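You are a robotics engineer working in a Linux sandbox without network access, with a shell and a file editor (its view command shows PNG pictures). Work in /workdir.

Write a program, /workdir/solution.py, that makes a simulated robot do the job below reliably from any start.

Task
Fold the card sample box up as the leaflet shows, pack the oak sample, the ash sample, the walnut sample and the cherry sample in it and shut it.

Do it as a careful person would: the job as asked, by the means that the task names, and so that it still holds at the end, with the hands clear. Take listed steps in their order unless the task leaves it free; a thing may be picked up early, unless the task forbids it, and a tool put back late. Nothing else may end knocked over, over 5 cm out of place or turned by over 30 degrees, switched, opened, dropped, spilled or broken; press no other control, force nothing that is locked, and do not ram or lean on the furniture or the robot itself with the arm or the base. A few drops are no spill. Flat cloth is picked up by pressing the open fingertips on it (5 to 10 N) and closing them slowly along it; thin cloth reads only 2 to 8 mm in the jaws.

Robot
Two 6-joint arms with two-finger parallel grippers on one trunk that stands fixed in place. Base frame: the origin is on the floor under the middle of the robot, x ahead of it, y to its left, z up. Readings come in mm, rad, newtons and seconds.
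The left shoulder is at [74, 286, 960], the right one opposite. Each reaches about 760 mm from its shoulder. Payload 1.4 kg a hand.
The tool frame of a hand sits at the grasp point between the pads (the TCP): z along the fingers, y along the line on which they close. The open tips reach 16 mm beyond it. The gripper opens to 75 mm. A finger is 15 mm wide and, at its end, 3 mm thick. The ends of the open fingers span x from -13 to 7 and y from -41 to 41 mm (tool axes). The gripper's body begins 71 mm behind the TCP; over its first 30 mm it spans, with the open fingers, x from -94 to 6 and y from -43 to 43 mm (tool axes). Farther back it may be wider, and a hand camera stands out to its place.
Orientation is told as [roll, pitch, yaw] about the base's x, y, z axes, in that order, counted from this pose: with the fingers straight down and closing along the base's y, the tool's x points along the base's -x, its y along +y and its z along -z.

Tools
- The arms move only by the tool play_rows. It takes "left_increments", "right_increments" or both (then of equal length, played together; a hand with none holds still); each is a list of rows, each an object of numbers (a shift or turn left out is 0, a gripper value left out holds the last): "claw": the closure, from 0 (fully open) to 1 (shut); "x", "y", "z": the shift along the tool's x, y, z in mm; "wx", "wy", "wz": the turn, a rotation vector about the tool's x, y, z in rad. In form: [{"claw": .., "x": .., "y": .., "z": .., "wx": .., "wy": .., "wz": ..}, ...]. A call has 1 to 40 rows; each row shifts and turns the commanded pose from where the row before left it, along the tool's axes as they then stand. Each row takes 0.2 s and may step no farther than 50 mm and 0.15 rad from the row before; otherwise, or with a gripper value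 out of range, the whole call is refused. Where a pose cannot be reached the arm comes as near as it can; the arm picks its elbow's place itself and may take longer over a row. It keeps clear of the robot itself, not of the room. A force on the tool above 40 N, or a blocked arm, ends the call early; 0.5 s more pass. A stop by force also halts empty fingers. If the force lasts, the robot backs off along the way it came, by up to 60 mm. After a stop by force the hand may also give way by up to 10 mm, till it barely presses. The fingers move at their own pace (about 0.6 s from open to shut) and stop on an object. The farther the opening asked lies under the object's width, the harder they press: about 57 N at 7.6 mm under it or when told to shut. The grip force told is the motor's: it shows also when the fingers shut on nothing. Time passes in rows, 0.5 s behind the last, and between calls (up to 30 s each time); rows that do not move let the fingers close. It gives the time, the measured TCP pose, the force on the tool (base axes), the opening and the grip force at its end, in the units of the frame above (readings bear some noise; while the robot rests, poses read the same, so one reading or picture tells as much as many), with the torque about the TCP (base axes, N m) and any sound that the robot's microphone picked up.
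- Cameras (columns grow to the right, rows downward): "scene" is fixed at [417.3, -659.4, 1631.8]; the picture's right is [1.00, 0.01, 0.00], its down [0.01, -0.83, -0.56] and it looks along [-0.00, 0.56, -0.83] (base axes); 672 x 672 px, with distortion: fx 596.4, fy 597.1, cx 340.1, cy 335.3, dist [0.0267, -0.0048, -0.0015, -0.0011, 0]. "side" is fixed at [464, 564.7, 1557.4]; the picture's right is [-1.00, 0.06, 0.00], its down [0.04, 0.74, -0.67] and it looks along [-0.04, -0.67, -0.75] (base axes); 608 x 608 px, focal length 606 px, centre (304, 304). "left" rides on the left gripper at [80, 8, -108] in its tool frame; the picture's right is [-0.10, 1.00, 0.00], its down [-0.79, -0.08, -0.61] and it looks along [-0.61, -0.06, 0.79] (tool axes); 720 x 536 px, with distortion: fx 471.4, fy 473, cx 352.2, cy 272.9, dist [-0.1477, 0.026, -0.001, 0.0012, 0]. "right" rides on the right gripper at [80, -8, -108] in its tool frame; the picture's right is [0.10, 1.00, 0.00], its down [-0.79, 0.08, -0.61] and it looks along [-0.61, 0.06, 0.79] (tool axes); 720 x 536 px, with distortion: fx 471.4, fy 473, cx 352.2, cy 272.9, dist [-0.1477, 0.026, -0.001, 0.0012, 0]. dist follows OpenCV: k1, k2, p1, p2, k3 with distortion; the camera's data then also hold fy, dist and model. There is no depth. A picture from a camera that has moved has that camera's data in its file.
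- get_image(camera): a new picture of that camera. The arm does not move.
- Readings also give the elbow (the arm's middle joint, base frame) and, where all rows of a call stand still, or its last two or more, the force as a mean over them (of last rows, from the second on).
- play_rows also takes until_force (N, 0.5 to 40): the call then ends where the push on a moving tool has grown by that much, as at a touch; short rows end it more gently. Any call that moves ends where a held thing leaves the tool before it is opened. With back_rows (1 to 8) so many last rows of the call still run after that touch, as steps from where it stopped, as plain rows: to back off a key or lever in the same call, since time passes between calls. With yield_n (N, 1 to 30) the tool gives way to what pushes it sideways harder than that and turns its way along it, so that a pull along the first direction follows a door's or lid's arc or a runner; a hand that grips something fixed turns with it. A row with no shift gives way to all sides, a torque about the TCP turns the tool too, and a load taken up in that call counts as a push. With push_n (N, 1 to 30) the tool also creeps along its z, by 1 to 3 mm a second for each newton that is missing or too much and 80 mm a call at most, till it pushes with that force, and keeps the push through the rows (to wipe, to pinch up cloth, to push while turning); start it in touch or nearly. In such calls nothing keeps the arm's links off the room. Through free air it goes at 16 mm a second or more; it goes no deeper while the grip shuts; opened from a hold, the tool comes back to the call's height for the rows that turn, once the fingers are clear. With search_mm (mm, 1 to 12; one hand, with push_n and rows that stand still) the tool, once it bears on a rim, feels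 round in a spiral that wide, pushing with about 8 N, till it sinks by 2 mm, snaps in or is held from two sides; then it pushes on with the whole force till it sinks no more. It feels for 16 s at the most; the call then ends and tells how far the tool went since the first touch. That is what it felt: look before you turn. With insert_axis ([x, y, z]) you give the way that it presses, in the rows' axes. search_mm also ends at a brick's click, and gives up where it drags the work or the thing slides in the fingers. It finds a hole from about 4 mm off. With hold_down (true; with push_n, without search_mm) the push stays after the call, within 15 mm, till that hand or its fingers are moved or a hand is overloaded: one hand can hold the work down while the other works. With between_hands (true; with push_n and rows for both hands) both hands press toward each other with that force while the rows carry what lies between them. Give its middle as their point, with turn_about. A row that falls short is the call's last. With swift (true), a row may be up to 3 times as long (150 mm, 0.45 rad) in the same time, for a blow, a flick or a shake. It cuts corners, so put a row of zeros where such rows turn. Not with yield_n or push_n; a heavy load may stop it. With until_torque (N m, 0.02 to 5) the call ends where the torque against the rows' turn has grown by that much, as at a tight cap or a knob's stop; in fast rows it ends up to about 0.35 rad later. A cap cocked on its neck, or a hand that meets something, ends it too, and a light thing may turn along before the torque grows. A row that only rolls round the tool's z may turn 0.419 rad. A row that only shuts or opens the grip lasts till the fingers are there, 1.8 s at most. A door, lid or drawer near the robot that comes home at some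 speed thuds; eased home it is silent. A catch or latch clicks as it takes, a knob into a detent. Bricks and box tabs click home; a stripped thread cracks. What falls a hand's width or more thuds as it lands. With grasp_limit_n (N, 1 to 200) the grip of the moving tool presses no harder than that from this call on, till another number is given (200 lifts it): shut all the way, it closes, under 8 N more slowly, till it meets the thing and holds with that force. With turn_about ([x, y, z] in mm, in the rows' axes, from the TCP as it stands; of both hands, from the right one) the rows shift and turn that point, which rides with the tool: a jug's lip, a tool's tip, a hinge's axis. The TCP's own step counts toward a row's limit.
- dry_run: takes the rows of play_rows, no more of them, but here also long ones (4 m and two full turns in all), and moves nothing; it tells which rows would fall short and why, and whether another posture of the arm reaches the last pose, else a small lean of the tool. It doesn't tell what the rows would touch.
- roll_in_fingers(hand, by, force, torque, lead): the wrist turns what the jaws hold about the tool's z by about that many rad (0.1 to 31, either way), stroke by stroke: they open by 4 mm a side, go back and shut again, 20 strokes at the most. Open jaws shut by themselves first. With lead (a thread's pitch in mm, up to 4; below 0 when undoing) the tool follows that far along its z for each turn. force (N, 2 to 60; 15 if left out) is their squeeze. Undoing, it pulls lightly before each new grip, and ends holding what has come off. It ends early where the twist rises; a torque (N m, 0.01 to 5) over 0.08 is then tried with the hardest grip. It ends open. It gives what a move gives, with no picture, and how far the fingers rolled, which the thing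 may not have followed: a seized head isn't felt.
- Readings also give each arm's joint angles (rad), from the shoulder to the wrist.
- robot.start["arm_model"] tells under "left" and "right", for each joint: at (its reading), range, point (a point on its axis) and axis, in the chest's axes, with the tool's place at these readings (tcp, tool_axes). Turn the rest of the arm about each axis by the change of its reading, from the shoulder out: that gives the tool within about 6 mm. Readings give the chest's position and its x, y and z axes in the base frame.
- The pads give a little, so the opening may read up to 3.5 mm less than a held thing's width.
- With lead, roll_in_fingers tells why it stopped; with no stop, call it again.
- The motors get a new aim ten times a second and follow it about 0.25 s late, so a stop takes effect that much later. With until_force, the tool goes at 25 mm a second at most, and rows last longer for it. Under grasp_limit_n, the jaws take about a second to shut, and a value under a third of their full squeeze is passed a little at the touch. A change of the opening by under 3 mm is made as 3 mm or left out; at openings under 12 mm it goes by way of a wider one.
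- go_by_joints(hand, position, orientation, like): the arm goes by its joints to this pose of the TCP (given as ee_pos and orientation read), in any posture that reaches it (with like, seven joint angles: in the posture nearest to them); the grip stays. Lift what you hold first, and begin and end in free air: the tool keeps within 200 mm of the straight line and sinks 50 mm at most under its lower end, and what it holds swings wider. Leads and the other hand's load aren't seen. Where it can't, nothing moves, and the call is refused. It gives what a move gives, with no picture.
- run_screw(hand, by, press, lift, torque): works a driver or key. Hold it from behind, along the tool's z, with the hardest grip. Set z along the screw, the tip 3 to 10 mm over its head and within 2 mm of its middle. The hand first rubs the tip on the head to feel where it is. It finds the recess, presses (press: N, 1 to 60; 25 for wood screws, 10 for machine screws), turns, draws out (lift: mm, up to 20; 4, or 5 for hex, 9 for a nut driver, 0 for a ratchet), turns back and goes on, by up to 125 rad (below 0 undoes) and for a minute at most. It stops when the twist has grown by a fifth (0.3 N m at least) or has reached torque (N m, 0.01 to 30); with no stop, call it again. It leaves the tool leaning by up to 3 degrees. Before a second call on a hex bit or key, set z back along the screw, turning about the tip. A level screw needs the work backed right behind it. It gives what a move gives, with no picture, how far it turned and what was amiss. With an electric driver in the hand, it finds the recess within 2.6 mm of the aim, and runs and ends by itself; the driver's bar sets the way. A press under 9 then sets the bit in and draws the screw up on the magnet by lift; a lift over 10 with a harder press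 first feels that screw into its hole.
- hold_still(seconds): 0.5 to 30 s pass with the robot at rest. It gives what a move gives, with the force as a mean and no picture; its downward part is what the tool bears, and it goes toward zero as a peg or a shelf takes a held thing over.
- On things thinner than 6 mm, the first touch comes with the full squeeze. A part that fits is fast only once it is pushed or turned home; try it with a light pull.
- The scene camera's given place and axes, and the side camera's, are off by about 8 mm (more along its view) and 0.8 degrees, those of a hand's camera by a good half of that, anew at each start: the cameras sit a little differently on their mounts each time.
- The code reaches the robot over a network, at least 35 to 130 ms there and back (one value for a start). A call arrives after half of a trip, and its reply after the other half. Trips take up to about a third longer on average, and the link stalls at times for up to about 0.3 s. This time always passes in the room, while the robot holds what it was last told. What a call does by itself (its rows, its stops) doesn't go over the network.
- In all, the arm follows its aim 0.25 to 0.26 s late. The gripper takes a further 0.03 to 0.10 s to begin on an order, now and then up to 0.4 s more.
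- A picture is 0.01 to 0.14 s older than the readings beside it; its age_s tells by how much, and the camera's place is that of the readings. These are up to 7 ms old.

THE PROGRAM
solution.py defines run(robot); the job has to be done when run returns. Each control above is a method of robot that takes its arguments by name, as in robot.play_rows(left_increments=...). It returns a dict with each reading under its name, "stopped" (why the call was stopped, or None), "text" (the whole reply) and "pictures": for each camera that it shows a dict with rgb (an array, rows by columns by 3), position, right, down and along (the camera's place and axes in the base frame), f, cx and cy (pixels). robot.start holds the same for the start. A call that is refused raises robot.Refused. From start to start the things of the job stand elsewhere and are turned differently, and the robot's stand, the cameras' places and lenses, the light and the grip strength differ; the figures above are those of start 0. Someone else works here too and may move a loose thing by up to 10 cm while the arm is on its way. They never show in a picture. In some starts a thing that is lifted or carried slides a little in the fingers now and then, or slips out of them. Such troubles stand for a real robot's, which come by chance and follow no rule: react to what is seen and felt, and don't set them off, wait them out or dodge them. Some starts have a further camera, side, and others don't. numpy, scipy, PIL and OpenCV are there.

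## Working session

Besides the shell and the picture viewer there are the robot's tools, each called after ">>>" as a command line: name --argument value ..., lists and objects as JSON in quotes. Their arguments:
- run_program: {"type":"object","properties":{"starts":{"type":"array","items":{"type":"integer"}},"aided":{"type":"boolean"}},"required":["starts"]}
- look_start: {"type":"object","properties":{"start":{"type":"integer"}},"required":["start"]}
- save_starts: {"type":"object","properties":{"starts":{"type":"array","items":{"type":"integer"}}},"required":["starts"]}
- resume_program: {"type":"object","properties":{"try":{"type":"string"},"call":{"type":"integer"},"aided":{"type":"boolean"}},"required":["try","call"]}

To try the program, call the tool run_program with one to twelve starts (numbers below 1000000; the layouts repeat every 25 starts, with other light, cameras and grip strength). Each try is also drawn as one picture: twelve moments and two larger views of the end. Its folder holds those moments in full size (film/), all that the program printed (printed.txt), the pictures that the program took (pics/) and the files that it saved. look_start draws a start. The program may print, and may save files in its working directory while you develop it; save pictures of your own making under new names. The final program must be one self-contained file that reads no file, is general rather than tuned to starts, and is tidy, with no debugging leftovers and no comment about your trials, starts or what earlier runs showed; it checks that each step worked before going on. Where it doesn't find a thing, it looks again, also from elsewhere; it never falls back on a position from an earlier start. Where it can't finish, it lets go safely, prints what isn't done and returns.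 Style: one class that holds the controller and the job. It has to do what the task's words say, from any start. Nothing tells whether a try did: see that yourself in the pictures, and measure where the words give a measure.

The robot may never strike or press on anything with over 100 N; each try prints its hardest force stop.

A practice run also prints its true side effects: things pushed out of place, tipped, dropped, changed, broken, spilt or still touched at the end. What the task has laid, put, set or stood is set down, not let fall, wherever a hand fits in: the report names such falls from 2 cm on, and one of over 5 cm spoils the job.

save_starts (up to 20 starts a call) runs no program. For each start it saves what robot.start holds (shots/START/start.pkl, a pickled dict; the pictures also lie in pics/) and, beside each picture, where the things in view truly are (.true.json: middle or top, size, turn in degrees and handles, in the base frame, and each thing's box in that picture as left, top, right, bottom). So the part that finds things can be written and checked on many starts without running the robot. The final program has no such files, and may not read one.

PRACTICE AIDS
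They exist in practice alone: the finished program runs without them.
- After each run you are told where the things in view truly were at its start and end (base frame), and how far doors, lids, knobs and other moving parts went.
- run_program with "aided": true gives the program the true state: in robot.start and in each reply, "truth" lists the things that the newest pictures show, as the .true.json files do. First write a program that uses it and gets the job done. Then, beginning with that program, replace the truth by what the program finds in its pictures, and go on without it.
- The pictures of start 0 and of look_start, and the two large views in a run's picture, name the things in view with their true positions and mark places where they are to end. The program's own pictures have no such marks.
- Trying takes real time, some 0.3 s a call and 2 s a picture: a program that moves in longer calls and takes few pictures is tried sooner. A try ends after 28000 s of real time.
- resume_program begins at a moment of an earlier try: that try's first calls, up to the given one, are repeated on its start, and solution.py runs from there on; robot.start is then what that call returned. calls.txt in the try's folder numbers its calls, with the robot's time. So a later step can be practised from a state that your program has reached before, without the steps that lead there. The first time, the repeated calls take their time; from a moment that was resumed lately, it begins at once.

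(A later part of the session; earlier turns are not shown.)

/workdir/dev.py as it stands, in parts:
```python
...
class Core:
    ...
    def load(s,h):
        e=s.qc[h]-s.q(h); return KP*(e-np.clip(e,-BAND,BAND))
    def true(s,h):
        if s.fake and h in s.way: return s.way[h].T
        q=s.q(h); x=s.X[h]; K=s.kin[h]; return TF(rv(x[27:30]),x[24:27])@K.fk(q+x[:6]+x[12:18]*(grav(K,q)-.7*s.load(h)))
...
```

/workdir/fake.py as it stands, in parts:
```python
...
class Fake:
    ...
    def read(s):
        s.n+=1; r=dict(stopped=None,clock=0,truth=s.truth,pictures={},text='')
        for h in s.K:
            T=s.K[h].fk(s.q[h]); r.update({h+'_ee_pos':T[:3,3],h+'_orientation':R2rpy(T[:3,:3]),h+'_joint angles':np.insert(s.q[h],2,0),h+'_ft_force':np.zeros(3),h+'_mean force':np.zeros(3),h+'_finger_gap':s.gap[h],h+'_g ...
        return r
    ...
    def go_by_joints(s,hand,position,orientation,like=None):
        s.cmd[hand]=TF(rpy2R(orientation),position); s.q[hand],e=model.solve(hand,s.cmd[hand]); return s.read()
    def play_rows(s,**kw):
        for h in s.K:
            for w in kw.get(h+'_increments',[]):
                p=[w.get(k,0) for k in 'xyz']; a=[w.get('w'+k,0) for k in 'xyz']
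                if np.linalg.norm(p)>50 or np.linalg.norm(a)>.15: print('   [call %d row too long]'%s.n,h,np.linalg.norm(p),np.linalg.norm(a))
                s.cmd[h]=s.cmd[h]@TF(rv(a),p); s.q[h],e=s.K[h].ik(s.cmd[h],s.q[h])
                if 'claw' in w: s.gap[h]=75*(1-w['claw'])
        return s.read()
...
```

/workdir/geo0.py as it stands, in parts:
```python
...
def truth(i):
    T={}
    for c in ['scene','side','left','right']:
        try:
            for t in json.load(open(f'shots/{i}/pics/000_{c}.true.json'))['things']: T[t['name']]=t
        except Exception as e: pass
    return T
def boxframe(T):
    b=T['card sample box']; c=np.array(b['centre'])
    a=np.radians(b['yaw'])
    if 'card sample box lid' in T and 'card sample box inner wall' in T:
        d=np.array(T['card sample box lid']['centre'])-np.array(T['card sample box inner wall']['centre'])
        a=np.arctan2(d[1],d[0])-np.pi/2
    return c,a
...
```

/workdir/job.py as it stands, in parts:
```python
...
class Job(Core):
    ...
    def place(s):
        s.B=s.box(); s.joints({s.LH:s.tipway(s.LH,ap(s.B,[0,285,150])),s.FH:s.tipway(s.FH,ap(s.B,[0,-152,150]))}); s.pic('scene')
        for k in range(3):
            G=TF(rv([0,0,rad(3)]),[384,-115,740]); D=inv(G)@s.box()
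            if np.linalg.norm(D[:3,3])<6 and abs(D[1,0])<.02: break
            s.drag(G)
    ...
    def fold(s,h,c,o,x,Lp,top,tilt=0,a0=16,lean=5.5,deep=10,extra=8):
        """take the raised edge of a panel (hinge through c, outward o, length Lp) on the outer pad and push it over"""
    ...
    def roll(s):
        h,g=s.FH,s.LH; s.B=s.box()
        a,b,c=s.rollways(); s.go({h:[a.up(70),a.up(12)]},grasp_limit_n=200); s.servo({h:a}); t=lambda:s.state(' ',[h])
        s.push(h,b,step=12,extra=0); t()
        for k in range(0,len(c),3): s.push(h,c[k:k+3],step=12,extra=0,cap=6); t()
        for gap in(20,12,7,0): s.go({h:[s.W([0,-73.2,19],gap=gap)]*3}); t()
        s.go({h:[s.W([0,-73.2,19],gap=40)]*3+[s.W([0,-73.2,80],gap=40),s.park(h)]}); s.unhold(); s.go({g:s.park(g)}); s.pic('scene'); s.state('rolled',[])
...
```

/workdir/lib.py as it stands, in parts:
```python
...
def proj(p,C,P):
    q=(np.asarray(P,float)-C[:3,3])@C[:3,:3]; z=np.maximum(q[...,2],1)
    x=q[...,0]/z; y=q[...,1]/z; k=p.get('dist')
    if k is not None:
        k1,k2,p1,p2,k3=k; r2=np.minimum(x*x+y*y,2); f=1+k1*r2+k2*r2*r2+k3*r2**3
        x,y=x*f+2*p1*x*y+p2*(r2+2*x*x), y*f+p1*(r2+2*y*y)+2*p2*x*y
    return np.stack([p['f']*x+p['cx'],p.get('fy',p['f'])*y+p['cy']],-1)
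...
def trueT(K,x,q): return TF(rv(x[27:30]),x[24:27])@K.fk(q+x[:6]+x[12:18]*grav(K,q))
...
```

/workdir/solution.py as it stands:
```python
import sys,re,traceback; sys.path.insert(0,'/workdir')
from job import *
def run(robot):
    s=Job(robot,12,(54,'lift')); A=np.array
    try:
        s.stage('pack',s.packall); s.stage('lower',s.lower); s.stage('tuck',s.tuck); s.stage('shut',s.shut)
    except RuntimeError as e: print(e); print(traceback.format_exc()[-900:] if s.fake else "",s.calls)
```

```bash
cd /workdir && grep -h "ears" runs/045_start12/solution.py | cut -c1-420; python3 - <<'E'
import cv2,pickle,numpy as np,geo0
np.set_printoptions(precision=2,suppress=True,linewidth=170)
rs=np.random.RandomState(0); out={}
for i in range(25):
    st=pickle.load(open(f'shots/{i}/start.pkl','rb')); T=geo0.truth(i); c,a=geo0.boxframe(T)
    for cam,p in st['pictures'].items():
        L=np.log(cv2.GaussianBlur(p['rgb'].astype(np.float32),(0,0),1)+3)
        def col(P):
            uv=geo0.proj(p,P); ok=(uv>0).all(1)&(uv<np.array(L.shape[1::-1])-1).all(1)&((P-p['position'])@p['along']>.7*np.linalg.norm(P-p['position'],axis=1)); v=L[uv[ok,1].astype(int),uv[ok,0].astype(int)]
            v=v[v[:,0]-v[:,2]>.3]; return np.c_[2*v[:,1]-v[:,0]-v[:,2],v[:,0]-v[:,2],v[:,1]]
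        k=col(c+np.c_[rs.uniform(-50,50,(500,2)),np.zeros(500)]); t=col(np.c_[rs.uniform(330,600,4000),rs.uniform(-520,520,4000),np.full(4000,740)])
        if len(k)<100 or len(t)<300: continue
        k=np.median(k,0); t=t[t[:,0]<np.percentile(t[:,0],20)+.12]; out.setdefault(cam in('left','right'),[]).append(np.r_[k,np.median(t,0),k-np.median(t,0),t.std(0)])
for c,o in out.items(): o=np.array(o); print(c,len(o)); print(np.percentile(o,[0,10,50,90,100],axis=0))
E
```

```text
        s.stage('bears',s.ears,1,[[-10,-46,.16,.43,226],[.1,-.13,213],[0,-.27,207]])
        s.stage('fears',s.ears,-1,[[4,42,.11,-.45,172],[0.05,.05,150],[0,.05,125]])
False 50
[[ 0.1   0.45  4.72 -0.08  0.4   4.31  0.16 -0.01  0.28  0.03  0.03  0.11]
 [ 0.12  0.47  4.8  -0.06  0.43  4.37  0.17  0.02  0.37  0.03  0.04  0.13]
 [ 0.15  0.51  4.96 -0.03  0.48  4.47  0.19  0.04  0.47  0.03  0.07  0.17]
 [ 0.2   0.57  5.12  0.01  0.54  4.62  0.2   0.05  0.58  0.04  0.09  0.24]
 [ 0.23  0.62  5.29  0.04  0.58  4.76  0.21  0.06  0.62  0.04  0.12  0.37]]
True 39
[[ 0.07  0.45  4.52 -0.11  0.4   4.15  0.16  0.01  0.28  0.02  0.02  0.13]
 [ 0.11  0.46  4.74 -0.06  0.43  4.33  0.17  0.02  0.35  0.03  0.03  0.15]
 [ 0.15  0.52  4.92 -0.04  0.48  4.46  0.18  0.04  0.46  0.03  0.07  0.28]
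 [ 0.18  0.59  5.09  0.01  0.56  4.6   0.2   0.06  0.58  0.05  0.11  0.37]
 [ 0.22  0.68  5.36  0.03  0.64  4.87  0.21  0.07  0.59  0.06  0.12  0.52]]
```

```bash
mkdir -p /workdir/src && cd /workdir/src && cat > 1_head.py <<'E'
"""Fold the card sample box, pack the four wood samples in it and shut it.

The flat blank is the yardstick: both arms and all cameras are calibrated against its outline.
It is then slid to a place that both hands reach, and a hinged model of it is fitted to new
pictures after every fold.  Folds are planned in the box frame: origin under the middle of the
base, u across and away from the robot, v toward the lid, z up.  Lengths are mm, forces N, and
fold and lean angles degrees.
"""
import re
from collections import namedtuple
from types import SimpleNamespace

import cv2
import numpy as np
from scipy.ndimage import gaussian_filter1d, map_coordinates, uniform_filter1d
from scipy.optimize import least_squares
from scipy.spatial import ConvexHull
from scipy.spatial.transform import Rotation

U, V, UP = np.eye(3)
ZERO = np.zeros(3)
HANDS = ('left', 'right')
TABLE = 740.0

# The arms: moving joints, their stiffness (N m/rad) and friction (rad), and points of the hand.
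JOINTS = [0, 1, 3, 4, 5, 6]
STIFFNESS = np.array([80, 80, 80, 10, 10, 10.0])
FRICTION = np.array([5, 15, 8, 11, 11, 10]) * 1e-3
NEUTRAL = np.array([0, 0.7, 1.5, 0.8, 1.57, 0])
FINGERS_DOWN = np.diag([-1.0, 1, -1])
TIP = np.array([0, 0, 16.0])
PALM = np.array([-94, 0, -71.0])
CAMERA = np.array([89, 0, -120.0])
WRIST = np.array([-44, 0, -167.0])
TRUNK_PLATE = (140, 830)

# An arm's errors: joint offsets, sag per N m, shift and turn of its camera and of its base.
ERROR_MEAN = np.r_[np.zeros(6), 0, 0.001, 0.003, 0.009, 0.012, 0.001, np.zeros(12)]
ERROR_SPREAD = np.r_[[0.04] * 6, [0.004] * 6, [4] * 3, [0.01] * 3, [8] * 3, [0.01] * 3]

CARD = 3.0
SAMPLE = np.array([58.0, 44.0, 17.0])
SLOTS = [(38, -23), (-38, -23), (38, 30), (-38, 30)]
SIDES = {1: 'far', -1: 'near'}

Panel = namedtuple('Panel', 'parent pivot axis outline')
Way = namedtuple('Way', 'pose gap force at free', defaults=(None, ZERO, TIP, ()))
Way.__doc__ = """A true pose of the TCP, the jaw opening, and the force to apply at the tool point `at`.
Along the directions in `free` the force counts and the place does not."""


def blank_panels():
    """The panels of the blank, parents first, each with its hinge and its outline when flat."""
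    def across(half):
        return half + [(-u, v) for u, v in reversed(half)]

    panels = {'base': Panel(None, (0, 0), U, across([(91.6, -76.6), (91.6, 76.6)]))}
    for name, parent, hinge, half in [
            ('front wall', 'base', -76.6, [(91.5, -124.5), (91.5, -76.6)]),
            ('wall top', 'front wall', -124.5, [(88.6, -131.4), (88.6, -124.5)]),
            ('inner wall', 'wall top', -131.4, [(32, -177.4), (34, -180.3), (66, -180.3), (68, -177.4),
                                                (85.7, -177.4), (88.6, -131.4)]),
            ('back wall', 'base', 76.6, [(91.5, 76.6), (91.5, 124.5)]),
            ('lid', 'back wall', 124.5, [(87, 124.5), (87, 267.6)]),
            ('flap', 'lid', 267.6, [(82.5, 267.6), (70.3, 308.3)])]:
        panels[name] = Panel(parent, (0, hinge), np.sign(hinge) * U, across(half))
    for sign, side in SIDES.items():
        for name, parent, pivot, axis, outline in [
                ('side', 'base', (91.6 * sign, 0), -sign * V,
                 [(91.6, -73.2), (139.4, -73.2), (139.4, 73.2), (91.6, 73.2)]),
                ('front ear', side + ' side', (0, -73.2), -U,
                 [(94.8, -73.2), (94.8, -133.1), (128, -133.1), (137.6, -112.5), (137.6, -73.2)]),
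                ('back ear', side + ' side', (0, 73.2), U,
                 [(94.8, 73.2), (137.6, 73.2), (137.6, 108.5), (128.3, 129), (94.8, 129)]),
                ('wing', 'lid', (87 * sign, 0), -sign * V,
                 [(87, 130), (101, 135.6), (112, 148), (120, 161.5), (127, 176), (127, 246), (87, 262)])]:
            panels[f'{side} {name}'] = Panel(parent, pivot, axis, [(sign * u, v) for u, v in outline[::sign]])
    return panels


PANELS = blank_panels()
HINGES = list(PANELS)[1:]


def sin(degrees):
    return np.sin(np.radians(degrees))


def cos(degrees):
    return np.cos(np.radians(degrees))


def size(vector):
    return np.linalg.norm(vector, axis=-1)


def unit(vector):
    return np.asarray(vector) / (size(vector)[..., None] + 1e-12)


def heading(degrees):
    return np.array([cos(degrees), sin(degrees), 0])


def rotation(vector):
    return cv2.Rodrigues(np.asarray(vector, float))[0]


def turn_of(matrix):
    return Rotation.from_matrix(matrix).as_rotvec()


def frame(axes=np.eye(3), origin=ZERO):
    matrix = np.eye(4)
    matrix[:3, :3], matrix[:3, 3] = axes, origin
    return matrix


def frame_of(axes, origin):
    """The nearest rigid frame to three rounded axes."""
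    left, _, right = np.linalg.svd(np.array(axes).T)
    return frame(left @ right, origin)


def nudge(six):
    return frame(rotation(six[3:]), six[:3])


def difference(first, second):
    """Shift and turn from one frame to another, in the axes of the first."""
    change = invert(first) @ second
    return np.r_[change[:3, 3], turn_of(change[:3, :3])]


def invert(pose):
    return frame(pose[:3, :3].T, -pose[:3, :3].T @ pose[:3, 3])


def carry(pose, points):
    return np.asarray(points, float) @ pose[:3, :3].T + pose[:3, 3]


def hinge_turn(point, axis, angle):
    turn = rotation(axis * angle)
    return frame(turn, point - turn @ point)


def tool_pose(point, along, camera_side, at=TIP):
    """The pose with the tool point `at` on `point` and the fingers pointing `along`."""
    z = unit(along)
    x = unit(camera_side - z * (z @ camera_side))
    axes = np.c_[x, np.cross(z, x), z]
    return frame(axes, point - axes @ at)


def thickness(depth):
    """How thick a finger is at this distance from its tip."""
    return np.interp(depth, [0, 26, 50, 63], [2.4, 7, 16.5, 22])


def panel_frames(angles):
    """Where the hinge angles put each panel, in the box frame."""
    frames = {'base': np.eye(4)}
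    for name in HINGES:
        parent, pivot, axis, _ = PANELS[name]
        frames[name] = frames[parent] @ hinge_turn(np.r_[pivot, CARD / 2], axis, np.radians(angles.get(name, 0)))
    return frames


def slab(outline):
    """A panel's corners, its bounding planes, and points along its rim with their outward normals."""
    outline = np.array(outline, float)
    corners = np.array([(u, v, z) for u, v in outline for z in (0, CARD)])
    points, normals = [], []
    for start, end in zip(outline, np.roll(outline, -1, 0)):
        length, along = size(end - start), unit(end - start)
        count = int(length / 5) if length > 8 else 0
        points += [np.r_[start + along * length * (i + 0.5) / count, 0] for i in range(count)]
        normals += [(along[1], -along[0], 0)] * count
    planes = np.unique(ConvexHull(corners).equations.round(5), axis=0)
    return SimpleNamespace(corners=corners, planes=planes, points=np.array(points), normals=np.array(normals))


SLABS = {name: slab(panel.outline) for name, panel in PANELS.items()}


def blend(first, second, part):
    turn = rotation(part * turn_of(first.pose[:3, :3].T @ second.pose[:3, :3]))
    origin, force, at = (a + (b - a) * part for a, b in (
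        (first.pose[:3, 3], second.pose[:3, 3]), (first.force, second.force), (first.at, second.at)))
    return Way(frame(first.pose[:3, :3] @ turn, origin), second.gap, force, at, second.free)


def raised(way, height=0):
    """The same way point higher up and without its force."""
    return Way(frame(origin=height * UP) @ way.pose, way.gap, at=way.at)


class BoxPacker:
    """The controller of both arms, the sight of the cameras, and the job itself."""

    def __init__(self, robot):
        self.robot = robot
        self.reading = robot.start
        self.arms = {hand: self.read_arm(hand) for hand in HANDS}
        for hand in HANDS:
            self.resync(hand)
        self.fixed_cameras = {name: np.eye(4) for name in robot.start['pictures'] if name not in HANDS}
        self.table_colour = {}
        self.sightings = []
        self.views = []
        self.mirror = 1
        self.place = np.zeros(3)
        self.angles = dict.fromkeys(HINGES, 0.0)
        self.locked = set()
        self.table_edge = 0.0
        self.holding = None
        self.samples = []
        self.packed = {}
        self.doing = 'looking for the box'

E
cat > 2_arm.py <<'E'
    # ------------------------------------------------------------------ the arms

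    def read_arm(self, hand):
        start = self.robot.start
        model = start['arm_model'][hand]
        chest = frame_of(start['chest axes'], start['chest position'])
        return SimpleNamespace(
            zero=np.array(model['at'])[JOINTS], limits=np.array(model['range'])[JOINTS].T,
            points=carry(chest, model['point'])[JOINTS], axes=unit(model['axis'])[JOINTS] @ chest[:3, :3].T,
            tool=chest @ frame_of(model['tool_axes'], model['tcp']), error=ERROR_MEAN.copy())

    def chain(self, hand, joints):
        """The tool's pose, and a point and the direction of each joint's axis."""
        arm, pose, points, axes = self.arms[hand], np.eye(4), [], []
        for point, axis, angle in zip(arm.points, arm.axes, joints - arm.zero):
            points.append(carry(pose, point))
            axes.append(pose[:3, :3] @ axis)
            pose = pose @ hinge_turn(point, axis, angle)
        return pose @ arm.tool, np.array(points), np.array(axes)

    def jacobian(self, hand, joints, at=ZERO):
        pose, points, axes = self.chain(hand, joints)
        return pose, np.r_[np.cross(axes, carry(pose, at) - points).T, axes.T]

    def gravity(self, hand, joints):
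        """The torque of the arm's own weight about each joint."""
        pose, points, axes = self.chain(hand, joints)
        centres = np.r_[(points[1:4] + points[2:5]) / 2, [points[4], carry(pose, [-40, 0, -100])]]
        weights = -9.81e-3 * np.outer([1.2, 0.9, 0.45, 0.4, 0.7], UP)
        moments = np.cross(centres - points[:, None], weights) @ axes[..., None]
        return np.triu(moments[..., 0], -1).sum(1)

    def read_pose(self, hand):
        turn = Rotation.from_euler('xyz', self.reading[hand + '_orientation']).as_matrix()
        return frame(turn @ FINGERS_DOWN, self.reading[hand + '_ee_pos'])

    def read_joints(self, hand):
        """The joint readings, sharpened by the finer reading of the tool's place."""
        joints = np.array(self.reading[hand + '_joint angles'])[JOINTS]
        pose, jacobian = self.jacobian(hand, joints)
        shift, miss = jacobian[:3], self.reading[hand + '_ee_pos'] - pose[:3, 3]
        return joints + shift.T @ np.linalg.solve(shift @ shift.T + 1e4 * np.eye(3), miss)

    def read_gap(self, hand):
        return self.reading[hand + '_finger_gap']

    def corrected(self, hand, joints, torque, error):
        """Where the tool truly is at these joint readings, under these torques."""
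        return nudge(error[18:]) @ self.chain(hand, joints + error[:6] + error[6:12] * torque)[0]

    def true_pose(self, hand):
        arm, joints = self.arms[hand], self.read_joints(hand)
        lag = arm.sent_joints - joints
        load = STIFFNESS * (lag - np.clip(lag, -FRICTION, FRICTION))
        return self.corrected(hand, joints, self.gravity(hand, joints) - 0.7 * load, arm.error)

    def solve(self, hand, way, seed=NEUTRAL, slack=25):
        """Joint readings and torques for a way point.  At a joint's limit the tool leans instead."""
        arm = self.arms[hand]
        goal = invert(nudge(arm.error[18:])) @ way.pose
        low = arm.limits[0] + [0.1, 0.1, 0.45, 0.1, 0.15, 0.1] + arm.error[:6]
        high = arm.limits[1] - [0.1, 0.1, 0.1, 0.08, 0.15, 0.1] + arm.error[:6]
        joints, weights = seed + arm.error[:6], np.array([1, 1, 1, 25, 25, 25])
        for _ in range(80):
            pose, jacobian = self.jacobian(hand, joints, way.at)
            miss = np.r_[carry(goal, way.at) - carry(pose, way.at), turn_of(goal[:3, :3] @ pose[:3, :3].T)]
            movable = np.ones(6, bool)
            for _ in range(3):
                scaled = jacobian * weights[:, None] * movable
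                step = np.linalg.solve(scaled.T @ scaled + 4 * np.eye(6), scaled.T @ (miss * weights))
                blocked = (joints <= low) & (step < 0) | (joints >= high) & (step > 0)
                if not blocked.any():
                    break
                movable &= ~blocked
            joints = np.clip(joints + step / max(1, 4 * abs(step).max()), low, high)
            if abs(step).max() < 1e-4:
                break
        if size(miss[:3]) > 2 or np.degrees(size(miss[3:])) > slack:
            raise RuntimeError(f'a pose is out of reach of the {hand} hand')
        torque = jacobian[:3].T @ way.force / 1000
        return joints - arm.error[:6] - arm.error[6:12] * (self.gravity(hand, joints) - 0.7 * torque), torque

    def reaches(self, hand, way, slack=3):
        """Whether the hand can take this pose, with its camera and wrist clear of trunk and table."""
        for point, radius in ((CAMERA, 20), (WRIST, 62)):
            x, _, z = carry(way.pose, point)
            if size(np.maximum(np.subtract((x, z), TRUNK_PLATE), 0)) < radius + 42 or z < TABLE + radius + 4:
                return False
        try:
            self.solve(hand, way, slack=slack)
        except RuntimeError:
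            return False
        return True

    def resync(self, hand):
        """Plan on from where the hand is; after a stop the robot does the same."""
        arm = self.arms[hand]
        arm.sent_pose = self.read_pose(hand)
        arm.sent_joints = arm.wanted = self.read_joints(hand)
        arm.way, arm.extra, arm.rubbing = Way(self.true_pose(hand)), np.zeros(3), np.zeros(6)

    def anchor(self, hand):
        """In free air, give the hand an absolute command for the relative rows to start from."""
        pose, joints = self.read_pose(hand), self.read_joints(hand)
        self.reading = self.robot.go_by_joints(
            hand=hand, position=list(pose[:3, 3]), orientation=list(self.reading[hand + '_orientation']),
            like=list(self.reading[hand + '_joint angles']))
        self.resync(hand)
        self.arms[hand].sent_pose, self.arms[hand].sent_joints = pose, joints

    def aim(self, ways):
        """Joint commands that lead the soft joints by their friction and by the wanted force."""
        aims = {}
        for hand, way in ways.items():
            arm = self.arms[hand]
            joints, torque = self.solve(hand, way._replace(force=way.force + arm.extra), arm.wanted)
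            arm.rubbing = np.clip(arm.rubbing + (joints - arm.wanted) / 0.003, -1, 1)
            arm.wanted, arm.way = joints, way
            lead = torque / STIFFNESS
            lead /= max(1, abs(lead).max() / 0.29)
            command = joints + lead + FRICTION * arm.rubbing
            aims[hand] = np.clip(command, arm.limits[0] + 0.01, arm.limits[1] - 0.01), way.gap
        return aims

    def rows_to(self, aims):
        """The rows that take each hand's command to its aim."""
        steps = [difference(self.arms[hand].sent_pose, self.chain(hand, joints)[0])
                 for hand, (joints, _) in aims.items()]
        count = max(int(max(size(step[:3]) / 45, size(step[3:]) / 0.135)) + 1 for step in steps)
        rows = {hand: [] for hand in aims}
        for hand, (goal, gap) in aims.items():
            arm = self.arms[hand]
            for joints in np.linspace(arm.sent_joints, goal, count + 1)[1:]:
                pose = self.chain(hand, joints)[0]
                row = dict(zip(('x', 'y', 'z', 'wx', 'wy', 'wz'), difference(arm.sent_pose, pose).round(6).tolist()))
                if gap is not None:
                    row['claw'] = float(np.clip(1 - gap / 75, 0, 1))
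                rows[hand].append(row)
                arm.sent_pose, arm.sent_joints = pose, joints
        return rows

    def send(self, plan, **options):
        """Play a list of aims.  Card that slides out of the jaws is no reason to stop; all else is."""
        done = 0
        while done < len(plan):
            rows, origins = {hand: [] for hand in plan[0]}, []
            while done < len(plan) and len(origins) < 32:
                for hand, more in self.rows_to(plan[done]).items():
                    rows[hand] += more
                origins += [done] * len(more)
                done += 1
            self.reading = self.robot.play_rows(**{hand + '_increments': rows[hand] for hand in rows}, **options)
            stopped = self.reading['stopped'] or next((key for key in self.reading if 'out of reach' in key), '')
            if 'left the tool' in stopped:
                done = origins[int(re.search(r'row (\d+)', stopped).group(1)) - 1]
                for hand in rows:
                    arm = self.arms[hand]
                    arm.sent_pose, arm.sent_joints = self.read_pose(hand), self.read_joints(hand)
            elif stopped:
                raise RuntimeError(stopped)

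    def path(self, ways, step, turn, force_step):
        """Straight, even steps of all the hands through their lists of way points."""
        ways = {hand: way if isinstance(way, list) else [way] for hand, way in ways.items()}
        starts = {hand: self.arms[hand].way for hand in ways}
        for index in range(max(map(len, ways.values()))):
            goals = {hand: way[min(index, len(way) - 1)] for hand, way in ways.items()}
            count = 1
            for hand, goal in goals.items():
                change = difference(starts[hand].pose, goal.pose)
                count = max(count, size(change[:3]) / step, size(change[3:]) / turn,
                            size(goal.force - starts[hand].force) / force_step)
            for part in np.linspace(0, 1, int(np.ceil(count - 1e-6)) + 1)[1:]:
                yield {hand: blend(starts[hand], goal, part) for hand, goal in goals.items()}
            starts = goals

    def move(self, ways, step=25, turn=0.1, **options):
        """Go through the way points without looking at the readings on the way."""
        for hand in ways:
            arm = self.arms[hand]
            arm.way, arm.extra = arm.way._replace(force=arm.way.force + arm.extra), np.zeros(3)
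        self.send([self.aim(ways) for ways in self.path(ways, step, turn, 4)], **options)

    def swing(self, ways):
        """Go between high poses by the joints, so that no wrist turns the long way round."""
        starts = {hand: self.arms[hand].wanted for hand in ways}
        goals = {hand: self.solve(hand, way)[0] for hand, way in ways.items()}
        count = int(max((abs(goals[hand] - starts[hand]) / [1, 1, 1, 2, 2, 2]).max() for hand in ways) / 0.06) + 1
        route = {hand: [] for hand in ways}
        for hand, way in ways.items():
            ends = [carry(end.pose, TIP)[2] for end in (self.arms[hand].way, way)]
            for joints, level in zip(np.linspace(starts[hand], goals[hand], count + 1), np.linspace(*ends, count + 1)):
                pose = self.corrected(hand, joints, self.gravity(hand, joints), self.arms[hand].error)
                route[hand].append(raised(Way(pose, way.gap), max(0, level - carry(pose, TIP)[2])))
        self.move({hand: route[hand][1:] + [way] for hand, way in ways.items()}, step=45, turn=0.2)

    def correct(self, hand, limit):
        """Add to the hand's force what it takes to bring its working point home; tell the miss."""
        arm = self.arms[hand]
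        miss = carry(arm.way.pose, arm.way.at) - carry(self.true_pose(hand), arm.way.at)
        lever = self.jacobian(hand, self.read_joints(hand), arm.way.at)[1][:3] / 1000
        held = np.eye(3) - sum(np.outer(direction, direction) for direction in arm.way.free)
        force = held @ (arm.extra + 0.7 * np.linalg.solve(lever / STIFFNESS @ lever.T, held @ miss / 1000))
        arm.extra = force / max(1, size(force) / limit)
        return size(held @ miss)

    def servo(self, ways, step=6, settle=3, limit=10, blind=None):
        """Go through the way points in short calls, correcting all hands but `blind` after each."""
        def advance(goals):
            self.send([self.aim(goals)])
            return max(self.correct(hand, limit) for hand in goals if hand != blind)

        for goals in self.path(ways, step, 0.06, 6):
            miss = advance(goals)
        for _ in range(settle):
            if miss > 1.5:
                miss = advance(goals)

    def back_off(self):
        """After a stop: ease the jaws off the card, draw the fingers out and lift both hands."""
        self.holding = None
        for hand in HANDS:
            self.resync(hand)
        for hand in HANDS:
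            way = self.arms[hand].way
            if self.carries(hand):
                self.set_down(hand)
            elif carry(way.pose, TIP)[2] < TABLE + 170:
                gap = self.read_gap(hand)
                eased = way._replace(gap=min(75, gap + 14) if gap > 2 else 0)
                drawn = eased._replace(pose=way.pose @ frame(origin=-50 * UP))
                self.move({hand: [eased] * 3 + [drawn, raised(drawn, 50)]}, grasp_limit_n=200)
        for hand in HANDS:
            self.anchor(hand)

E
cat > 3_sight.py <<'E'
    # ------------------------------------------------------------------ pictures

    def photo(self, camera):
        """A new picture with the best known pose of its camera, and maps of what its pixels show."""
        lens = self.robot.get_image(camera=camera)['pictures'][camera]
        view = SimpleNamespace(camera=camera, lens=lens)
        view.told = frame_of([lens['right'], lens['down'], lens['along']], lens['position'])
        if camera in HANDS:
            view.joints = self.read_joints(camera)
            view.torque = self.gravity(camera, view.joints)
            view.mount = invert(self.chain(camera, view.joints)[0]) @ view.told
        view.pose = self.camera_pose(view)
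        self.read_colours(view)
        return view

    def camera_pose(self, view, error=None):
        if view.camera not in HANDS:
            return view.told @ self.fixed_cameras[view.camera]
        error = self.arms[view.camera].error if error is None else error
        return self.corrected(view.camera, view.joints, view.torque, error) @ view.mount @ nudge(error[12:18])

    def read_colours(self, view):
        """Card and table are both brown, but card is yellower, in light and in shade alike."""
        red, green, blue = np.log(cv2.GaussianBlur(view.lens['rgb'].astype(np.float32), (0, 0), 0.9) + 3).transpose(2, 0, 1)
        colour = np.dstack([2 * green - red - blue, red - blue, green])
        if view.camera not in self.table_colour:
            pixels = self.top_down(view, colour, self.grid((450, 0), (130, 520), 6)).reshape(-1, 3)
            brown = pixels[(pixels[:, 1] > 0.3) & (pixels[:, 2] > 3.6)]
            self.table_colour[view.camera] = np.median(brown[brown[:, 0] < np.percentile(brown[:, 0], 15) + 0.11], 0)
        view.colour = colour - self.table_colour[view.camera]
        yellow, warmth, light = view.colour.transpose(2, 0, 1)
        view.brown = np.clip((warmth + 0.3) / 0.15, 0, 1) * np.clip((light + 1.7) / 0.4, 0, 1)
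        view.card = view.brown * np.clip((yellow - 0.095) / 0.08, -1, 1)

    @staticmethod
    def project(view, points, pose=None):
        lens = view.lens
        x, y, z = np.moveaxis(carry(invert(view.pose if pose is None else pose), points), -1, 0)
        x, y = x / np.maximum(z, 1), y / np.maximum(z, 1)
        k1, k2, p1, p2, k3 = lens.get('dist', np.zeros(5))
        r2 = np.minimum(x * x + y * y, 2)
        scale = 1 + r2 * (k1 + r2 * (k2 + r2 * k3))
        column = x * scale + 2 * p1 * x * y + p2 * (r2 + 2 * x * x)
        row = y * scale + 2 * p2 * x * y + p1 * (r2 + 2 * y * y)
        return np.stack([lens['f'] * column + lens['cx'], lens.get('fy', lens['f']) * row + lens['cy']], -1)

    @staticmethod
    def grid(centre, reach, step, height=0):
        """Points of a level plane over the table, x along the rows and y along the columns."""
        x, y = (middle + step * np.arange(-(half // step), half // step + 1) for middle, half in zip(centre, reach))
        return np.stack(np.meshgrid(x, y, [TABLE + height], indexing='ij'), -1)[:, :, 0]

    def top_down(self, view, image, grid):
        pixels = self.project(view, grid).astype(np.float32)
        return cv2.remap(image.astype(np.float32), pixels[..., 0], pixels[..., 1], cv2.INTER_LINEAR)

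    # ------------------------------------------------------------------ seeing the box

    def box_frame(self, place=None):
        """The box frame for a place (x, y, heading of the lid); it is left-handed with the lid on the right."""
        x, y, lid = self.place if place is None else place
        return frame(np.c_[self.mirror * heading(lid - 90), heading(lid), UP], (x, y, TABLE))

    def posed(self, place, angles):
        box = self.box_frame(place)
        return {name: box @ panel for name, panel in panel_frames(angles).items()}

    def locate(self, views, centre, reach, headings):
        """Search the table for the box's silhouette; give the best place and how much of it is borne out."""
        step, half = 4, 360
        grid = self.grid(centre, np.add(reach, half), step)
        maps = [self.top_down(view, view.card, grid) for view in views]
        best = (-np.inf, None)
        for lid in headings:
            panels, score, area = self.posed((*centre, lid), self.angles), 0, 0
            for view, card in zip(views, maps):
                eye, shape = view.pose[:3, 3], np.zeros((2 * half // step + 1,) * 2, np.uint8)
                for name, pose in panels.items():
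                    rays = carry(pose, SLABS[name].corners) - eye
                    shadow = eye + rays * (TABLE - eye[2]) / np.minimum(rays[:, 2:], -20)
                    cells = ((shadow[:, :2] - centre + half) / step)[:, ::-1]
                    cv2.fillConvexPoly(shape, cv2.convexHull(np.int32(cells * 16)), 1, shift=4)
                border = cv2.dilate(shape, np.ones((7, 7))) - shape
                score = score + cv2.matchTemplate(card, np.float32(shape) - border, cv2.TM_CCORR)
                area += shape.sum() + border.sum()
            row, column = np.unravel_index(score.argmax(), score.shape)
            if score.max() / area > best[0]:
                best = score.max() / area, np.r_[grid[row + half // step, column + half // step, :2], lid]
        return best[1], best[0]

    @staticmethod
    def first_hits(panels, eye, rays, owners):
        """How far each ray goes till it meets a panel other than its own."""
        nearest = np.full(len(rays), np.inf)
        for index, (name, pose) in enumerate(panels.items()):
            planes = SLABS[name].planes
            slope = rays @ (pose[:3, :3] @ planes[:, :3].T) + 1e-9
            reach = -(planes[:, :3] @ carry(invert(pose), eye) + planes[:, 3]) / slope
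            enter, leave = np.where(slope < 0, reach, 0).max(1), np.where(slope > 0, reach, np.inf).min(1)
            nearest = np.where((enter < leave) & (owners != index), np.minimum(nearest, enter), nearest)
        return nearest

    def contours(self, view, panels, names):
        """Points on the rims of these panels that the view shows, against other card or against the room."""
        eye, parts = view.pose[:3, 3], []
        for index, (name, pose) in enumerate(panels.items()):
            if name in names:
                local, normals = SLABS[name].points.copy(), SLABS[name].normals
                to_eye = carry(invert(pose), eye) - local
                local[:, 2] = CARD * ((to_eye[:, 2] > 0) ^ ((to_eye * normals).sum(1) > 0))
                outward = unit(np.cross(np.cross(UP, normals), to_eye))
                outward *= np.sign((outward * (normals + UP * (local[:, 2:] - CARD / 2))).sum(1))[:, None]
                parts.append((np.full(len(local), index), local, carry(pose, local), outward @ pose[:3, :3].T))
        owners, local, points, outward = map(np.concatenate, zip(*parts))
        rays = unit(np.r_[points + 4.5 * outward, points - outward] - eye)
        outside, inside = self.first_hits(panels, eye, rays, np.tile(owners, 2)).reshape(2, -1) - size(points - eye)
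        pixels = self.project(view, points)
        across = self.project(view, points + outward) - pixels
        seen = (outside > 12) & (inside > -5) & (pixels > 4).all(1) & (pixels < np.subtract(view.card.shape[::-1], 5)).all(1)
        seen &= unit(points - eye) @ view.pose[:3, 2] > 0.7
        return SimpleNamespace(owners=owners[seen], local=local[seen], pixels=pixels[seen], normals=unit(across[seen]),
                               scale=size(across[seen]), outer=np.isinf(outside[seen]))

    @staticmethod
    def find_edges(view, rim, reach):
        """Across each contour point, the offset (px) and the strength (0 to 1) of the best edge within reach."""
        spacing = max(0.5, reach / 30)
        offsets = spacing * np.arange(-int(reach / spacing) - 8, int(reach / spacing) + 9)
        lines = rim.pixels[:, None] + offsets[:, None] * rim.normals[:, None]
        card, light = (map_coordinates(image, [lines[..., 1], lines[..., 0]], order=1, mode='nearest')
                       for image in (view.card, view.colour[..., 2]))
        mean = uniform_filter1d(card, 7)
        inner, outer = np.roll(mean, 5, 1), np.roll(mean, -5, 1)
        fall = -gaussian_filter1d(card, 2, order=1) * 2.2 * (inner > 0.3) * (outer < 0.3)
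        shade = abs(gaussian_filter1d(light, 1.5, order=1)) * 9 * (np.minimum(inner, outer) > 0.1)
        strength = np.where(rim.outer[:, None], fall / 0.6, shade)[:, 7:-7]
        rated = np.tanh(strength) * (1 - 0.4 * abs(offsets[7:-7]) / reach)
        peaks = (strength[:, 1:-1] >= strength[:, :-2]) & (strength[:, 1:-1] >= strength[:, 2:])
        rows, best = np.arange(len(lines)), (rated[:, 1:-1] * peaks).argmax(1)
        before, top, after = (strength[rows, best + shift] for shift in range(3))
        fine = np.clip((before - after) / (2 * (before - 2 * top + after) - 1e-9), -0.5, 0.5)
        return offsets[8:-8][best] + spacing * fine, np.clip(top, 0, 1) * peaks[rows, best]

    def fit(self, views, reaches, place_spread, camera_spread, hinges=(), names=PANELS):
        """Fit the box's place, these hinges and the views' poses to the edges, searching ever nearer.

        Gives the share of the outline that the pictures bear out, and how sure the last view's pose is.
        """
        hinges, poses = list(hinges), [view.pose for view in views]
        start = np.r_[self.place, [self.angles[name] for name in hinges]]
        spread = np.concatenate([place_spread, [6] * len(hinges)] + [camera_spread(view) for view in views])
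        change, count = np.zeros(len(spread)), len(start)

        def model(change):
            values = start + change[:count]
            return self.posed(values[:3], {**self.angles, **dict(zip(hinges, values[3:]))})

        for reach in reaches:
            panels = model(change)
            varied = [np.array(list(model(change + 0.01 * row).values())) for row in np.eye(len(change))[:count]]
            slopes, offsets, weights, outer = [], [], [], []
            for index, view in enumerate(views):
                rim = self.contours(view, panels, names)
                offset, strength = self.find_edges(view, rim, reach)
                points = [np.einsum('nij,nj->ni', frames[rim.owners, :3, :3], rim.local) + frames[rim.owners, :3, 3]
                          for frames in varied + [np.array(list(panels.values()))]]
                moved = [(self.project(view, points[i]) - rim.pixels) / 0.01 for i in range(count)]
                moved += [np.zeros_like(rim.pixels)] * 6 * index
                moved += [(self.project(view, points[-1], view.pose @ nudge(1e-4 * row)) - rim.pixels) / 1e-4
                          for row in np.eye(6)]
                moved += [np.zeros_like(rim.pixels)] * 6 * (len(views) - 1 - index)
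                slopes.append((np.array(moved) * rim.normals).sum(-1).T)
                offsets.append(offset)
                weights.append(strength * (strength > 0.3) * np.where(rim.outer, 1, 0.3))
                outer.append(rim.outer & (abs(view.card[tuple(np.int32(rim.pixels[:, ::-1] - 3 * rim.normals[:, ::-1]).T)]) > 0.4))
            slope, offset, weight, outer = map(np.concatenate, (slopes, offsets, weights, outer))
            prior, step = (max(reach, 2) / 2 / spread) ** 2, np.zeros(len(change))
            for sharpness in np.linspace(1, 4, 8):
                trust = weight / (1 + (sharpness * (offset - slope @ step) / max(reach, 4)) ** 2) ** 2
                information = (slope.T * trust) @ slope + np.diag(prior)
                step = np.linalg.solve(information, (slope.T * trust) @ offset - prior * change)
            change += step
            for index, view in enumerate(views):
                view.pose = poses[index] @ nudge(change[count + 6 * index:][:6])
        self.place = (start + change[:count])[:3]
        self.angles.update(zip(hinges, (start + change[:count])[3:]))
        agreeing = outer & (weight > 0) & (abs(offset - slope @ step) < 1.5)
        return agreeing.sum() / max(outer.sum(), 60), np.linalg.inv(information)[-6:, -6:]

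E
cat > /workdir/build.sh <<'E'
cd /workdir && cat src/[0-9]_*.py > final.py
E
cd /workdir && sh build.sh && cat > t1.py <<'E'
import pickle,time,numpy as np,geo0,cv2
from final import *
np.set_printoptions(precision=2,suppress=True,linewidth=170)
class R:
    def get_image(s,camera): return dict(pictures={camera:s.p})
old=pickle.load(open('v/cal.pkl','rb'))
for i in(1,12):
    st,log=pickle.load(open(f'runs/004_start{i}/log.pkl','rb')); r=R(); r.start=st; s=BoxPacker(r); c,a=geo0.boxframe(geo0.truth(i)); true=np.r_[c[:2],np.degrees(a)+90]; k=0; E=[]; t0=time.time()
    for h in HANDS: r.p=st['pictures'][h]; s.photo(h)
    for l in log[1:]:
        if 'left_ee_pos' in l: s.reading=l
        for h,p in l['pictures'].items():
            if h=='scene': continue
            o=old[i][1][k]; k+=1; r.p=p; v=s.photo(h)
            if o[6]<110: continue
            s.place=true.copy(); pl,sc=s.locate([v],true[:2],(70,70),true[2]+np.arange(-9,10,3)); v.pose=s.box_frame()@invert(s.box_frame(pl))@v.pose
            share,cov=s.fit([v],(40,25,16,10,6,4,3,2,2),[1e-3]*3,lambda v:[15]*3+[.05]*3)
            E.append(np.r_[difference(o[4],v.pose)*[1,1,1,57,57,57],share,sc])
    E=np.array(E); print(i,len(E),(time.time()-t0)/len(E)); print(np.percentile(E,[0,10,50,90,100],axis=0))
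E
python3 t1.py
```

```text
1 66 0.11851274967193604
[[-4.81 -4.27 -0.12 -0.18 -4.24 -0.45  0.27  0.2 ]
 [-1.71 -1.13  0.15 -0.1  -0.98 -0.1   0.78  0.35]
 [ 0.38  0.21  0.7   0.09 -0.05 -0.01  0.89  0.47]
 [ 4.33  3.45  3.77  0.79  0.24  0.12  0.96  0.58]
 [52.96 42.99 51.72  4.    0.67  2.35  0.98  0.62]]
12 68 0.11216109991073608
[[-18.08  -2.42  -3.88  -0.52  -4.52  -0.94   0.64   0.29]
 [ -1.44  -1.08  -0.02  -0.13  -0.42  -0.08   0.71   0.35]
 [ -0.09  -0.1    0.76   0.04  -0.01   0.01   0.92   0.44]
 [  2.4    4.57   3.7    0.47   0.28   0.12   0.97   0.57]
 [ 24.76  20.05  39.97   4.03   3.06   0.83   0.99   0.65]]
```

```bash
cd /workdir
cat > src/4_calib.py <<'E'
    # ------------------------------------------------------------------ calibration

    def register(self, view, rough):
        """Correct a view's pose by the flat blank; tell how surely, or None if it shows too little of it."""
        place = self.place
        if rough:
            seems, _ = self.locate([view], place[:2], (72, 72), place[2] + np.arange(-9, 10, 3))
            view.pose = self.box_frame() @ invert(self.box_frame(seems)) @ view.pose
        share, doubt = self.fit([view], (30, 20, 12, 8, 5, 3, 2, 2), [1e-3] * 3, lambda _: [12] * 3 + [0.04] * 3)
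        self.place = place
        return doubt if share > 0.65 else None

    def calibrate(self):
        """Find the arms' errors, and the blank's places, that best explain all sightings of the blank."""
        places = {sighting.round: sighting.place for sighting in self.sightings}
        guess = np.concatenate([self.arms[hand].error for hand in HANDS] + list(places.values()))
        floor = np.diag([0.6] * 3 + [0.002] * 3) ** 2
        whiteners = [np.linalg.cholesky(np.linalg.inv(sighting.doubt + floor)).T for sighting in self.sightings]

        def unpack(values):
            return dict(zip(HANDS, values[:48].reshape(2, 24))), dict(zip(places, values[48:].reshape(-1, 3)))

        def misses(values):
            errors, found = unpack(values)
            parts = [(error - ERROR_MEAN) / ERROR_SPREAD for error in errors.values()]
            parts += [(found[key] - places[key]) / (15, 15, 2) for key in places]
            for sighting, whitener in zip(self.sightings, whiteners):
                expected = self.camera_pose(sighting.view, errors[sighting.view.camera])
                parts.append(whitener @ difference(self.box_frame(found[sighting.round]) @ sighting.seen, expected))
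            return np.concatenate(parts)

        scale = np.r_[ERROR_SPREAD, ERROR_SPREAD, np.tile((15, 15, 2), len(places))]
        errors, found = unpack(least_squares(misses, guess, loss='soft_l1', f_scale=2, x_scale=scale, ftol=1e-3).x)
        for hand in HANDS:
            self.arms[hand].error = errors[hand]
            self.arms[hand].way = Way(self.true_pose(hand), self.arms[hand].way.gap)
        for sighting in self.sightings:
            sighting.place = self.place = found[sighting.round]
            sighting.view.pose = self.box_frame() @ sighting.seen

E
sh build.sh; cat > t1.py <<'E'
import pickle,time,numpy as np,geo0,cv2,lib
from final import *
np.set_printoptions(precision=2,suppress=True,linewidth=170)
class R:
    def get_image(s,camera): return dict(pictures={camera:s.p})
old=pickle.load(open('v/cal.pkl','rb')); X=pickle.load(open('v/calx.pkl','rb'))
for i in(1,12):
    st,log=pickle.load(open(f'runs/004_start{i}/log.pkl','rb')); r=R(); r.start=st; s=BoxPacker(r); c,a=geo0.boxframe(geo0.truth(i)); true=np.r_[c[:2],np.degrees(a)+90]; k=0; S=[]; seen=set()
    for h in HANDS: r.p=st['pictures'][h]; s.photo(h)
    for l in log[1:]:
        if 'left_ee_pos' in l: s.reading=l
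        for h,p in l['pictures'].items():
            if h=='scene': continue
            o=old[i][1][k]; k+=1; r.p=p; v=s.photo(h); key=tuple(v.joints.round(1))
            if key in seen: continue
            seen.add(key); s.place=true.copy(); d=s.register(v,True)
            if d is not None: S.append(SimpleNamespace(view=v,doubt=d,seen=invert(s.box_frame())@v.pose,round=0,place=true.copy()))
    def run(sub):
        s.sightings=sub
        for x in sub: x.place=true.copy()
        for h in HANDS: s.arms[h].error=ERROR_MEAN.copy()
        t0=time.time(); s.calibrate(); T={h:np.array([carry(invert(s.box_frame())@s.corrected(h,x.view.joints,x.view.torque,s.arms[h].error),TIP) for x in S if x.view.camera==h]) for h in HANDS}
        return T,time.time()-t0
    T,t=run(S); print(i,len(S),'time',round(t,1),'place err',s.place-true)
    for h in HANDS:
        K=lib.Kin(st,h); O=np.array([carry(invert(s.box_frame(true))@lib.trueT(K,X[i,h],x.view.joints),TIP) for x in S if x.view.camera==h]); e=s.arms[h].error
        E=np.array([difference(x.view.pose,s.camera_pose(x.view)) for x in S if x.view.camera==h and np.trace(x.doubt[:3,:3])<6])
        print(' ',h,len(E),'vs old',(T[h]-O).mean(0),(T[h]-O).std(0),'res',E[:,:3].std(0),np.degrees(E[:,3:].std(0)),'cam',e[12:15],'base',carry(nudge(e[18:]),s.arms[h].points[0])-s.arms[h].points[0])
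    for j in range(2):
        T2,_=run(S[j::2]); print('  half',[((T2[h]-T[h]).mean(0),(T2[h]-T[h]).std(0)) for h in HANDS])
E
python3 t1.py
```

```text
1 42 time 4.5 place err [-8.1   4.47  0.14]
  left 14 vs old [ 0.78 -0.23 -1.44] [0.15 0.21 0.11] res [0.74 0.72 0.62] [0.13 0.11 0.12] cam [-2.7   1.75 -1.41] base [-4.44  2.72 -4.54]
  right 10 vs old [ 0.53  0.26 -1.47] [0.19 0.12 0.21] res [1.41 1.55 0.64] [0.2  0.24 0.12] cam [ 0.04 -1.19  1.29] base [-15.8    0.27  -0.08]
  half [(array([0.17, 0.1 , 0.6 ]), array([0.54, 0.45, 0.21])), (array([-0.34,  1.04, -0.06]), array([0.15, 0.1 , 0.31]))]
  half [(array([ 0.69, -0.69, -0.56]), array([0.23, 0.3 , 0.16])), (array([-0.39, -0.1 ,  1.22]), array([0.18, 0.15, 0.34]))]
12 41 time 4.7 place err [-0.95  0.64  0.76]
  left 19 vs old [ 0.01 -0.21 -0.67] [0.12 0.18 0.06] res [0.6  0.81 0.61] [0.12 0.12 0.11] cam [ 0.72 -5.44 -3.19] base [-2.86 -3.43 -0.34]
  right 5 vs old [ 2.19 -0.16 -1.97] [0.31 0.17 0.17] res [0.79 0.78 0.5 ] [0.06 0.04 0.08] cam [-5.62 -2.86 -8.74] base [-10.19  -3.79  -2.12]
  half [(array([-0.6 ,  0.12,  1.96]), array([0.17, 0.18, 0.15])), (array([-0.14, -0.97,  2.38]), array([0.56, 0.45, 0.19]))]
  half [(array([ 0.74, -0.22, -1.09]), array([0.23, 0.11, 0.21])), (array([ 0.01,  1.37, -1.17]), array([0.49, 0.21, 0.75]))]
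```

```bash
cd /workdir && cat > t2.py <<'E'
import pickle,time,numpy as np,geo0,cv2,lib
from final import *
np.set_printoptions(precision=2,suppress=True,linewidth=170)
class R:
    def get_image(s,camera): return dict(pictures={camera:s.p})
old=pickle.load(open('v/cal.pkl','rb'))
for i in(1,12):
    st,log=pickle.load(open(f'runs/004_start{i}/log.pkl','rb')); r=R(); r.start=st; s=BoxPacker(r); c,a=geo0.boxframe(geo0.truth(i)); s.place=np.r_[c[:2],np.degrees(a)+90]; k=0; S=[]
    for h in HANDS: r.p=st['pictures'][h]; s.photo(h)
    for l in log[1:]:
        if 'left_ee_pos' in l: s.reading=l
        for h,p in l['pictures'].items():
            if h=='scene': continue
            o=old[i][1][k]; k+=1; r.p=p
            if o[6]<200: continue
            v=s.photo(h); v.pose=o[4]; rim=s.contours(v,s.posed(s.place,{}),PANELS); off,st_=s.find_edges(v,rim,4); ok=st_>.6
            S.append(np.c_[off,rim.local[:,2],rim.scale,st_,rim.owners][ok])
    S=np.concatenate(S)
    for z in(0,3):
        for lo,hi in((0,1.4),(1.4,2),(2,9)):
            m=(S[:,1]==z)&(S[:,2]>lo)&(S[:,2]<hi); print(i,'z',z,'scale',lo,m.sum(),np.percentile(S[m,0],[15,50,85]),end=' | ')
        print()
E
python3 t2.py
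```

```text
1 z 0 scale 0 33 [-0.16  0.26  0.58] | 1 z 0 scale 1.4 259 [-0.74  0.42  0.96] | 1 z 0 scale 2 306 [0.25 0.68 1.01] | 
1 z 3 scale 0 1886 [0.27 0.66 1.07] | 1 z 3 scale 1.4 1121 [0.43 0.83 1.24] | 1 z 3 scale 2 244 [0.44 0.95 1.35] | 
12 z 0 scale 0 29 [0.05 0.48 0.8 ] | 12 z 0 scale 1.4 160 [-0.66  0.33  1.18] | 12 z 0 scale 2 123 [-1.06  0.09  0.8 ] | 
12 z 3 scale 0 1953 [0.11 0.51 0.95] | 12 z 3 scale 1.4 957 [0.11 0.62 1.12] | 12 z 3 scale 2 298 [0.33 0.87 1.41] | 
```

```bash
cd /workdir && python3 - <<'E'
s=open('src/3_sight.py').read()
a=s.index("        card, light = (map_coordinates"); b=s.index("        rated = np.tanh")
s=s[:a]+'''        card, yellow, light = (map_coordinates(image, [lines[..., 1], lines[..., 0]], order=1, mode='nearest')
                               for image in (view.card, view.colour[..., 0], view.colour[..., 2]))
        mean, glow = uniform_filter1d(card, 7), np.exp(light)
        inner, outer = np.roll(mean, 5, 1), np.roll(mean, -5, 1)
        fall = -gaussian_filter1d(yellow * glow, 1.5, order=1) * 36 * (inner > 0.3) * (outer < 0.3)
        shade = abs(gaussian_filter1d(light, 1.5, order=1)) * 9 * (np.minimum(inner, outer) > 0.1)
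        glow = np.median(glow[:, :len(offsets) // 2], 1)[:, None]
        strength = np.where(rim.outer[:, None], fall / glow, shade)[:, 7:-7]
'''+s[b:]
open('src/3_sight.py','w').write(s)
E
sh build.sh; python3 t2.py; python3 t1.py
```

```text
1 z 0 scale 0 33 [-1.85 -0.78 -0.2 ] | 1 z 0 scale 1.4 232 [-2.7  -0.96 -0.24] | 1 z 0 scale 2 298 [-1.06 -0.49 -0.11] | 
1 z 3 scale 0 1860 [-0.29 -0.03  0.21] | 1 z 3 scale 1.4 1083 [-0.26  0.02  0.27] | 1 z 3 scale 2 242 [-0.39  0.    0.3 ] | 
12 z 0 scale 0 28 [-0.64 -0.19  0.01] | 12 z 0 scale 1.4 141 [-2.31 -0.75 -0.05] | 12 z 0 scale 2 110 [-3.29 -1.31 -0.35] | 
12 z 3 scale 0 1951 [-0.35 -0.05  0.27] | 12 z 3 scale 1.4 936 [-0.41 -0.03  0.28] | 12 z 3 scale 2 300 [-0.54 -0.05  0.35] | 
1 40 time 4.4 place err [-7.57  5.14  0.24]
  left 14 vs old [ 0.33 -0.14 -1.08] [0.16 0.14 0.16] res [1.11 0.86 0.63] [0.14 0.09 0.11] cam [-2.76  1.86 -1.64] base [-5.56  2.81 -3.  ]
  right 8 vs old [ 0.36  0.05 -0.51] [0.21 0.16 0.37] res [0.65 0.69 0.64] [0.11 0.14 0.11] cam [-0.17 -1.58  0.97] base [-15.7    0.22  -0.36]
  half [(array([-0.35, -0.43,  0.77]), array([0.23, 0.1 , 0.24])), (array([-0.45, -0.57,  1.34]), array([0.45, 0.27, 0.63]))]
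  half [(array([ 0.25,  0.42, -0.75]), array([0.18, 0.17, 0.15])), (array([ 1.31,  0.19, -0.39]), array([0.49, 0.38, 0.44]))]
12 42 time 4.8 place err [-0.78 -0.3   0.81]
  left 19 vs old [-0.48 -0.03 -0.2 ] [0.1  0.22 0.15] res [3.31 1.85 1.37] [0.21 0.26 0.19] cam [ 0.68 -5.24 -3.22] base [-3.12 -4.57 -1.62]
  right 3 vs old [ 2.33  0.61 -0.77] [0.38 0.42 0.42] res [0.54 0.33 0.59] [0.03 0.07 0.03] cam [-5.8  -3.01 -8.03] base [-11.66  -3.99   2.78]
  half [(array([-0.28, -0.06,  0.12]), array([0.1 , 0.13, 0.08])), (array([-0.64, -0.16,  0.44]), array([0.48, 0.43, 0.37]))]
  half [(array([0.36, 0.13, 0.3 ]), array([0.11, 0.17, 0.07])), (array([-0.25, -0.34,  1.07]), array([0.37, 0.32, 0.43]))]
```

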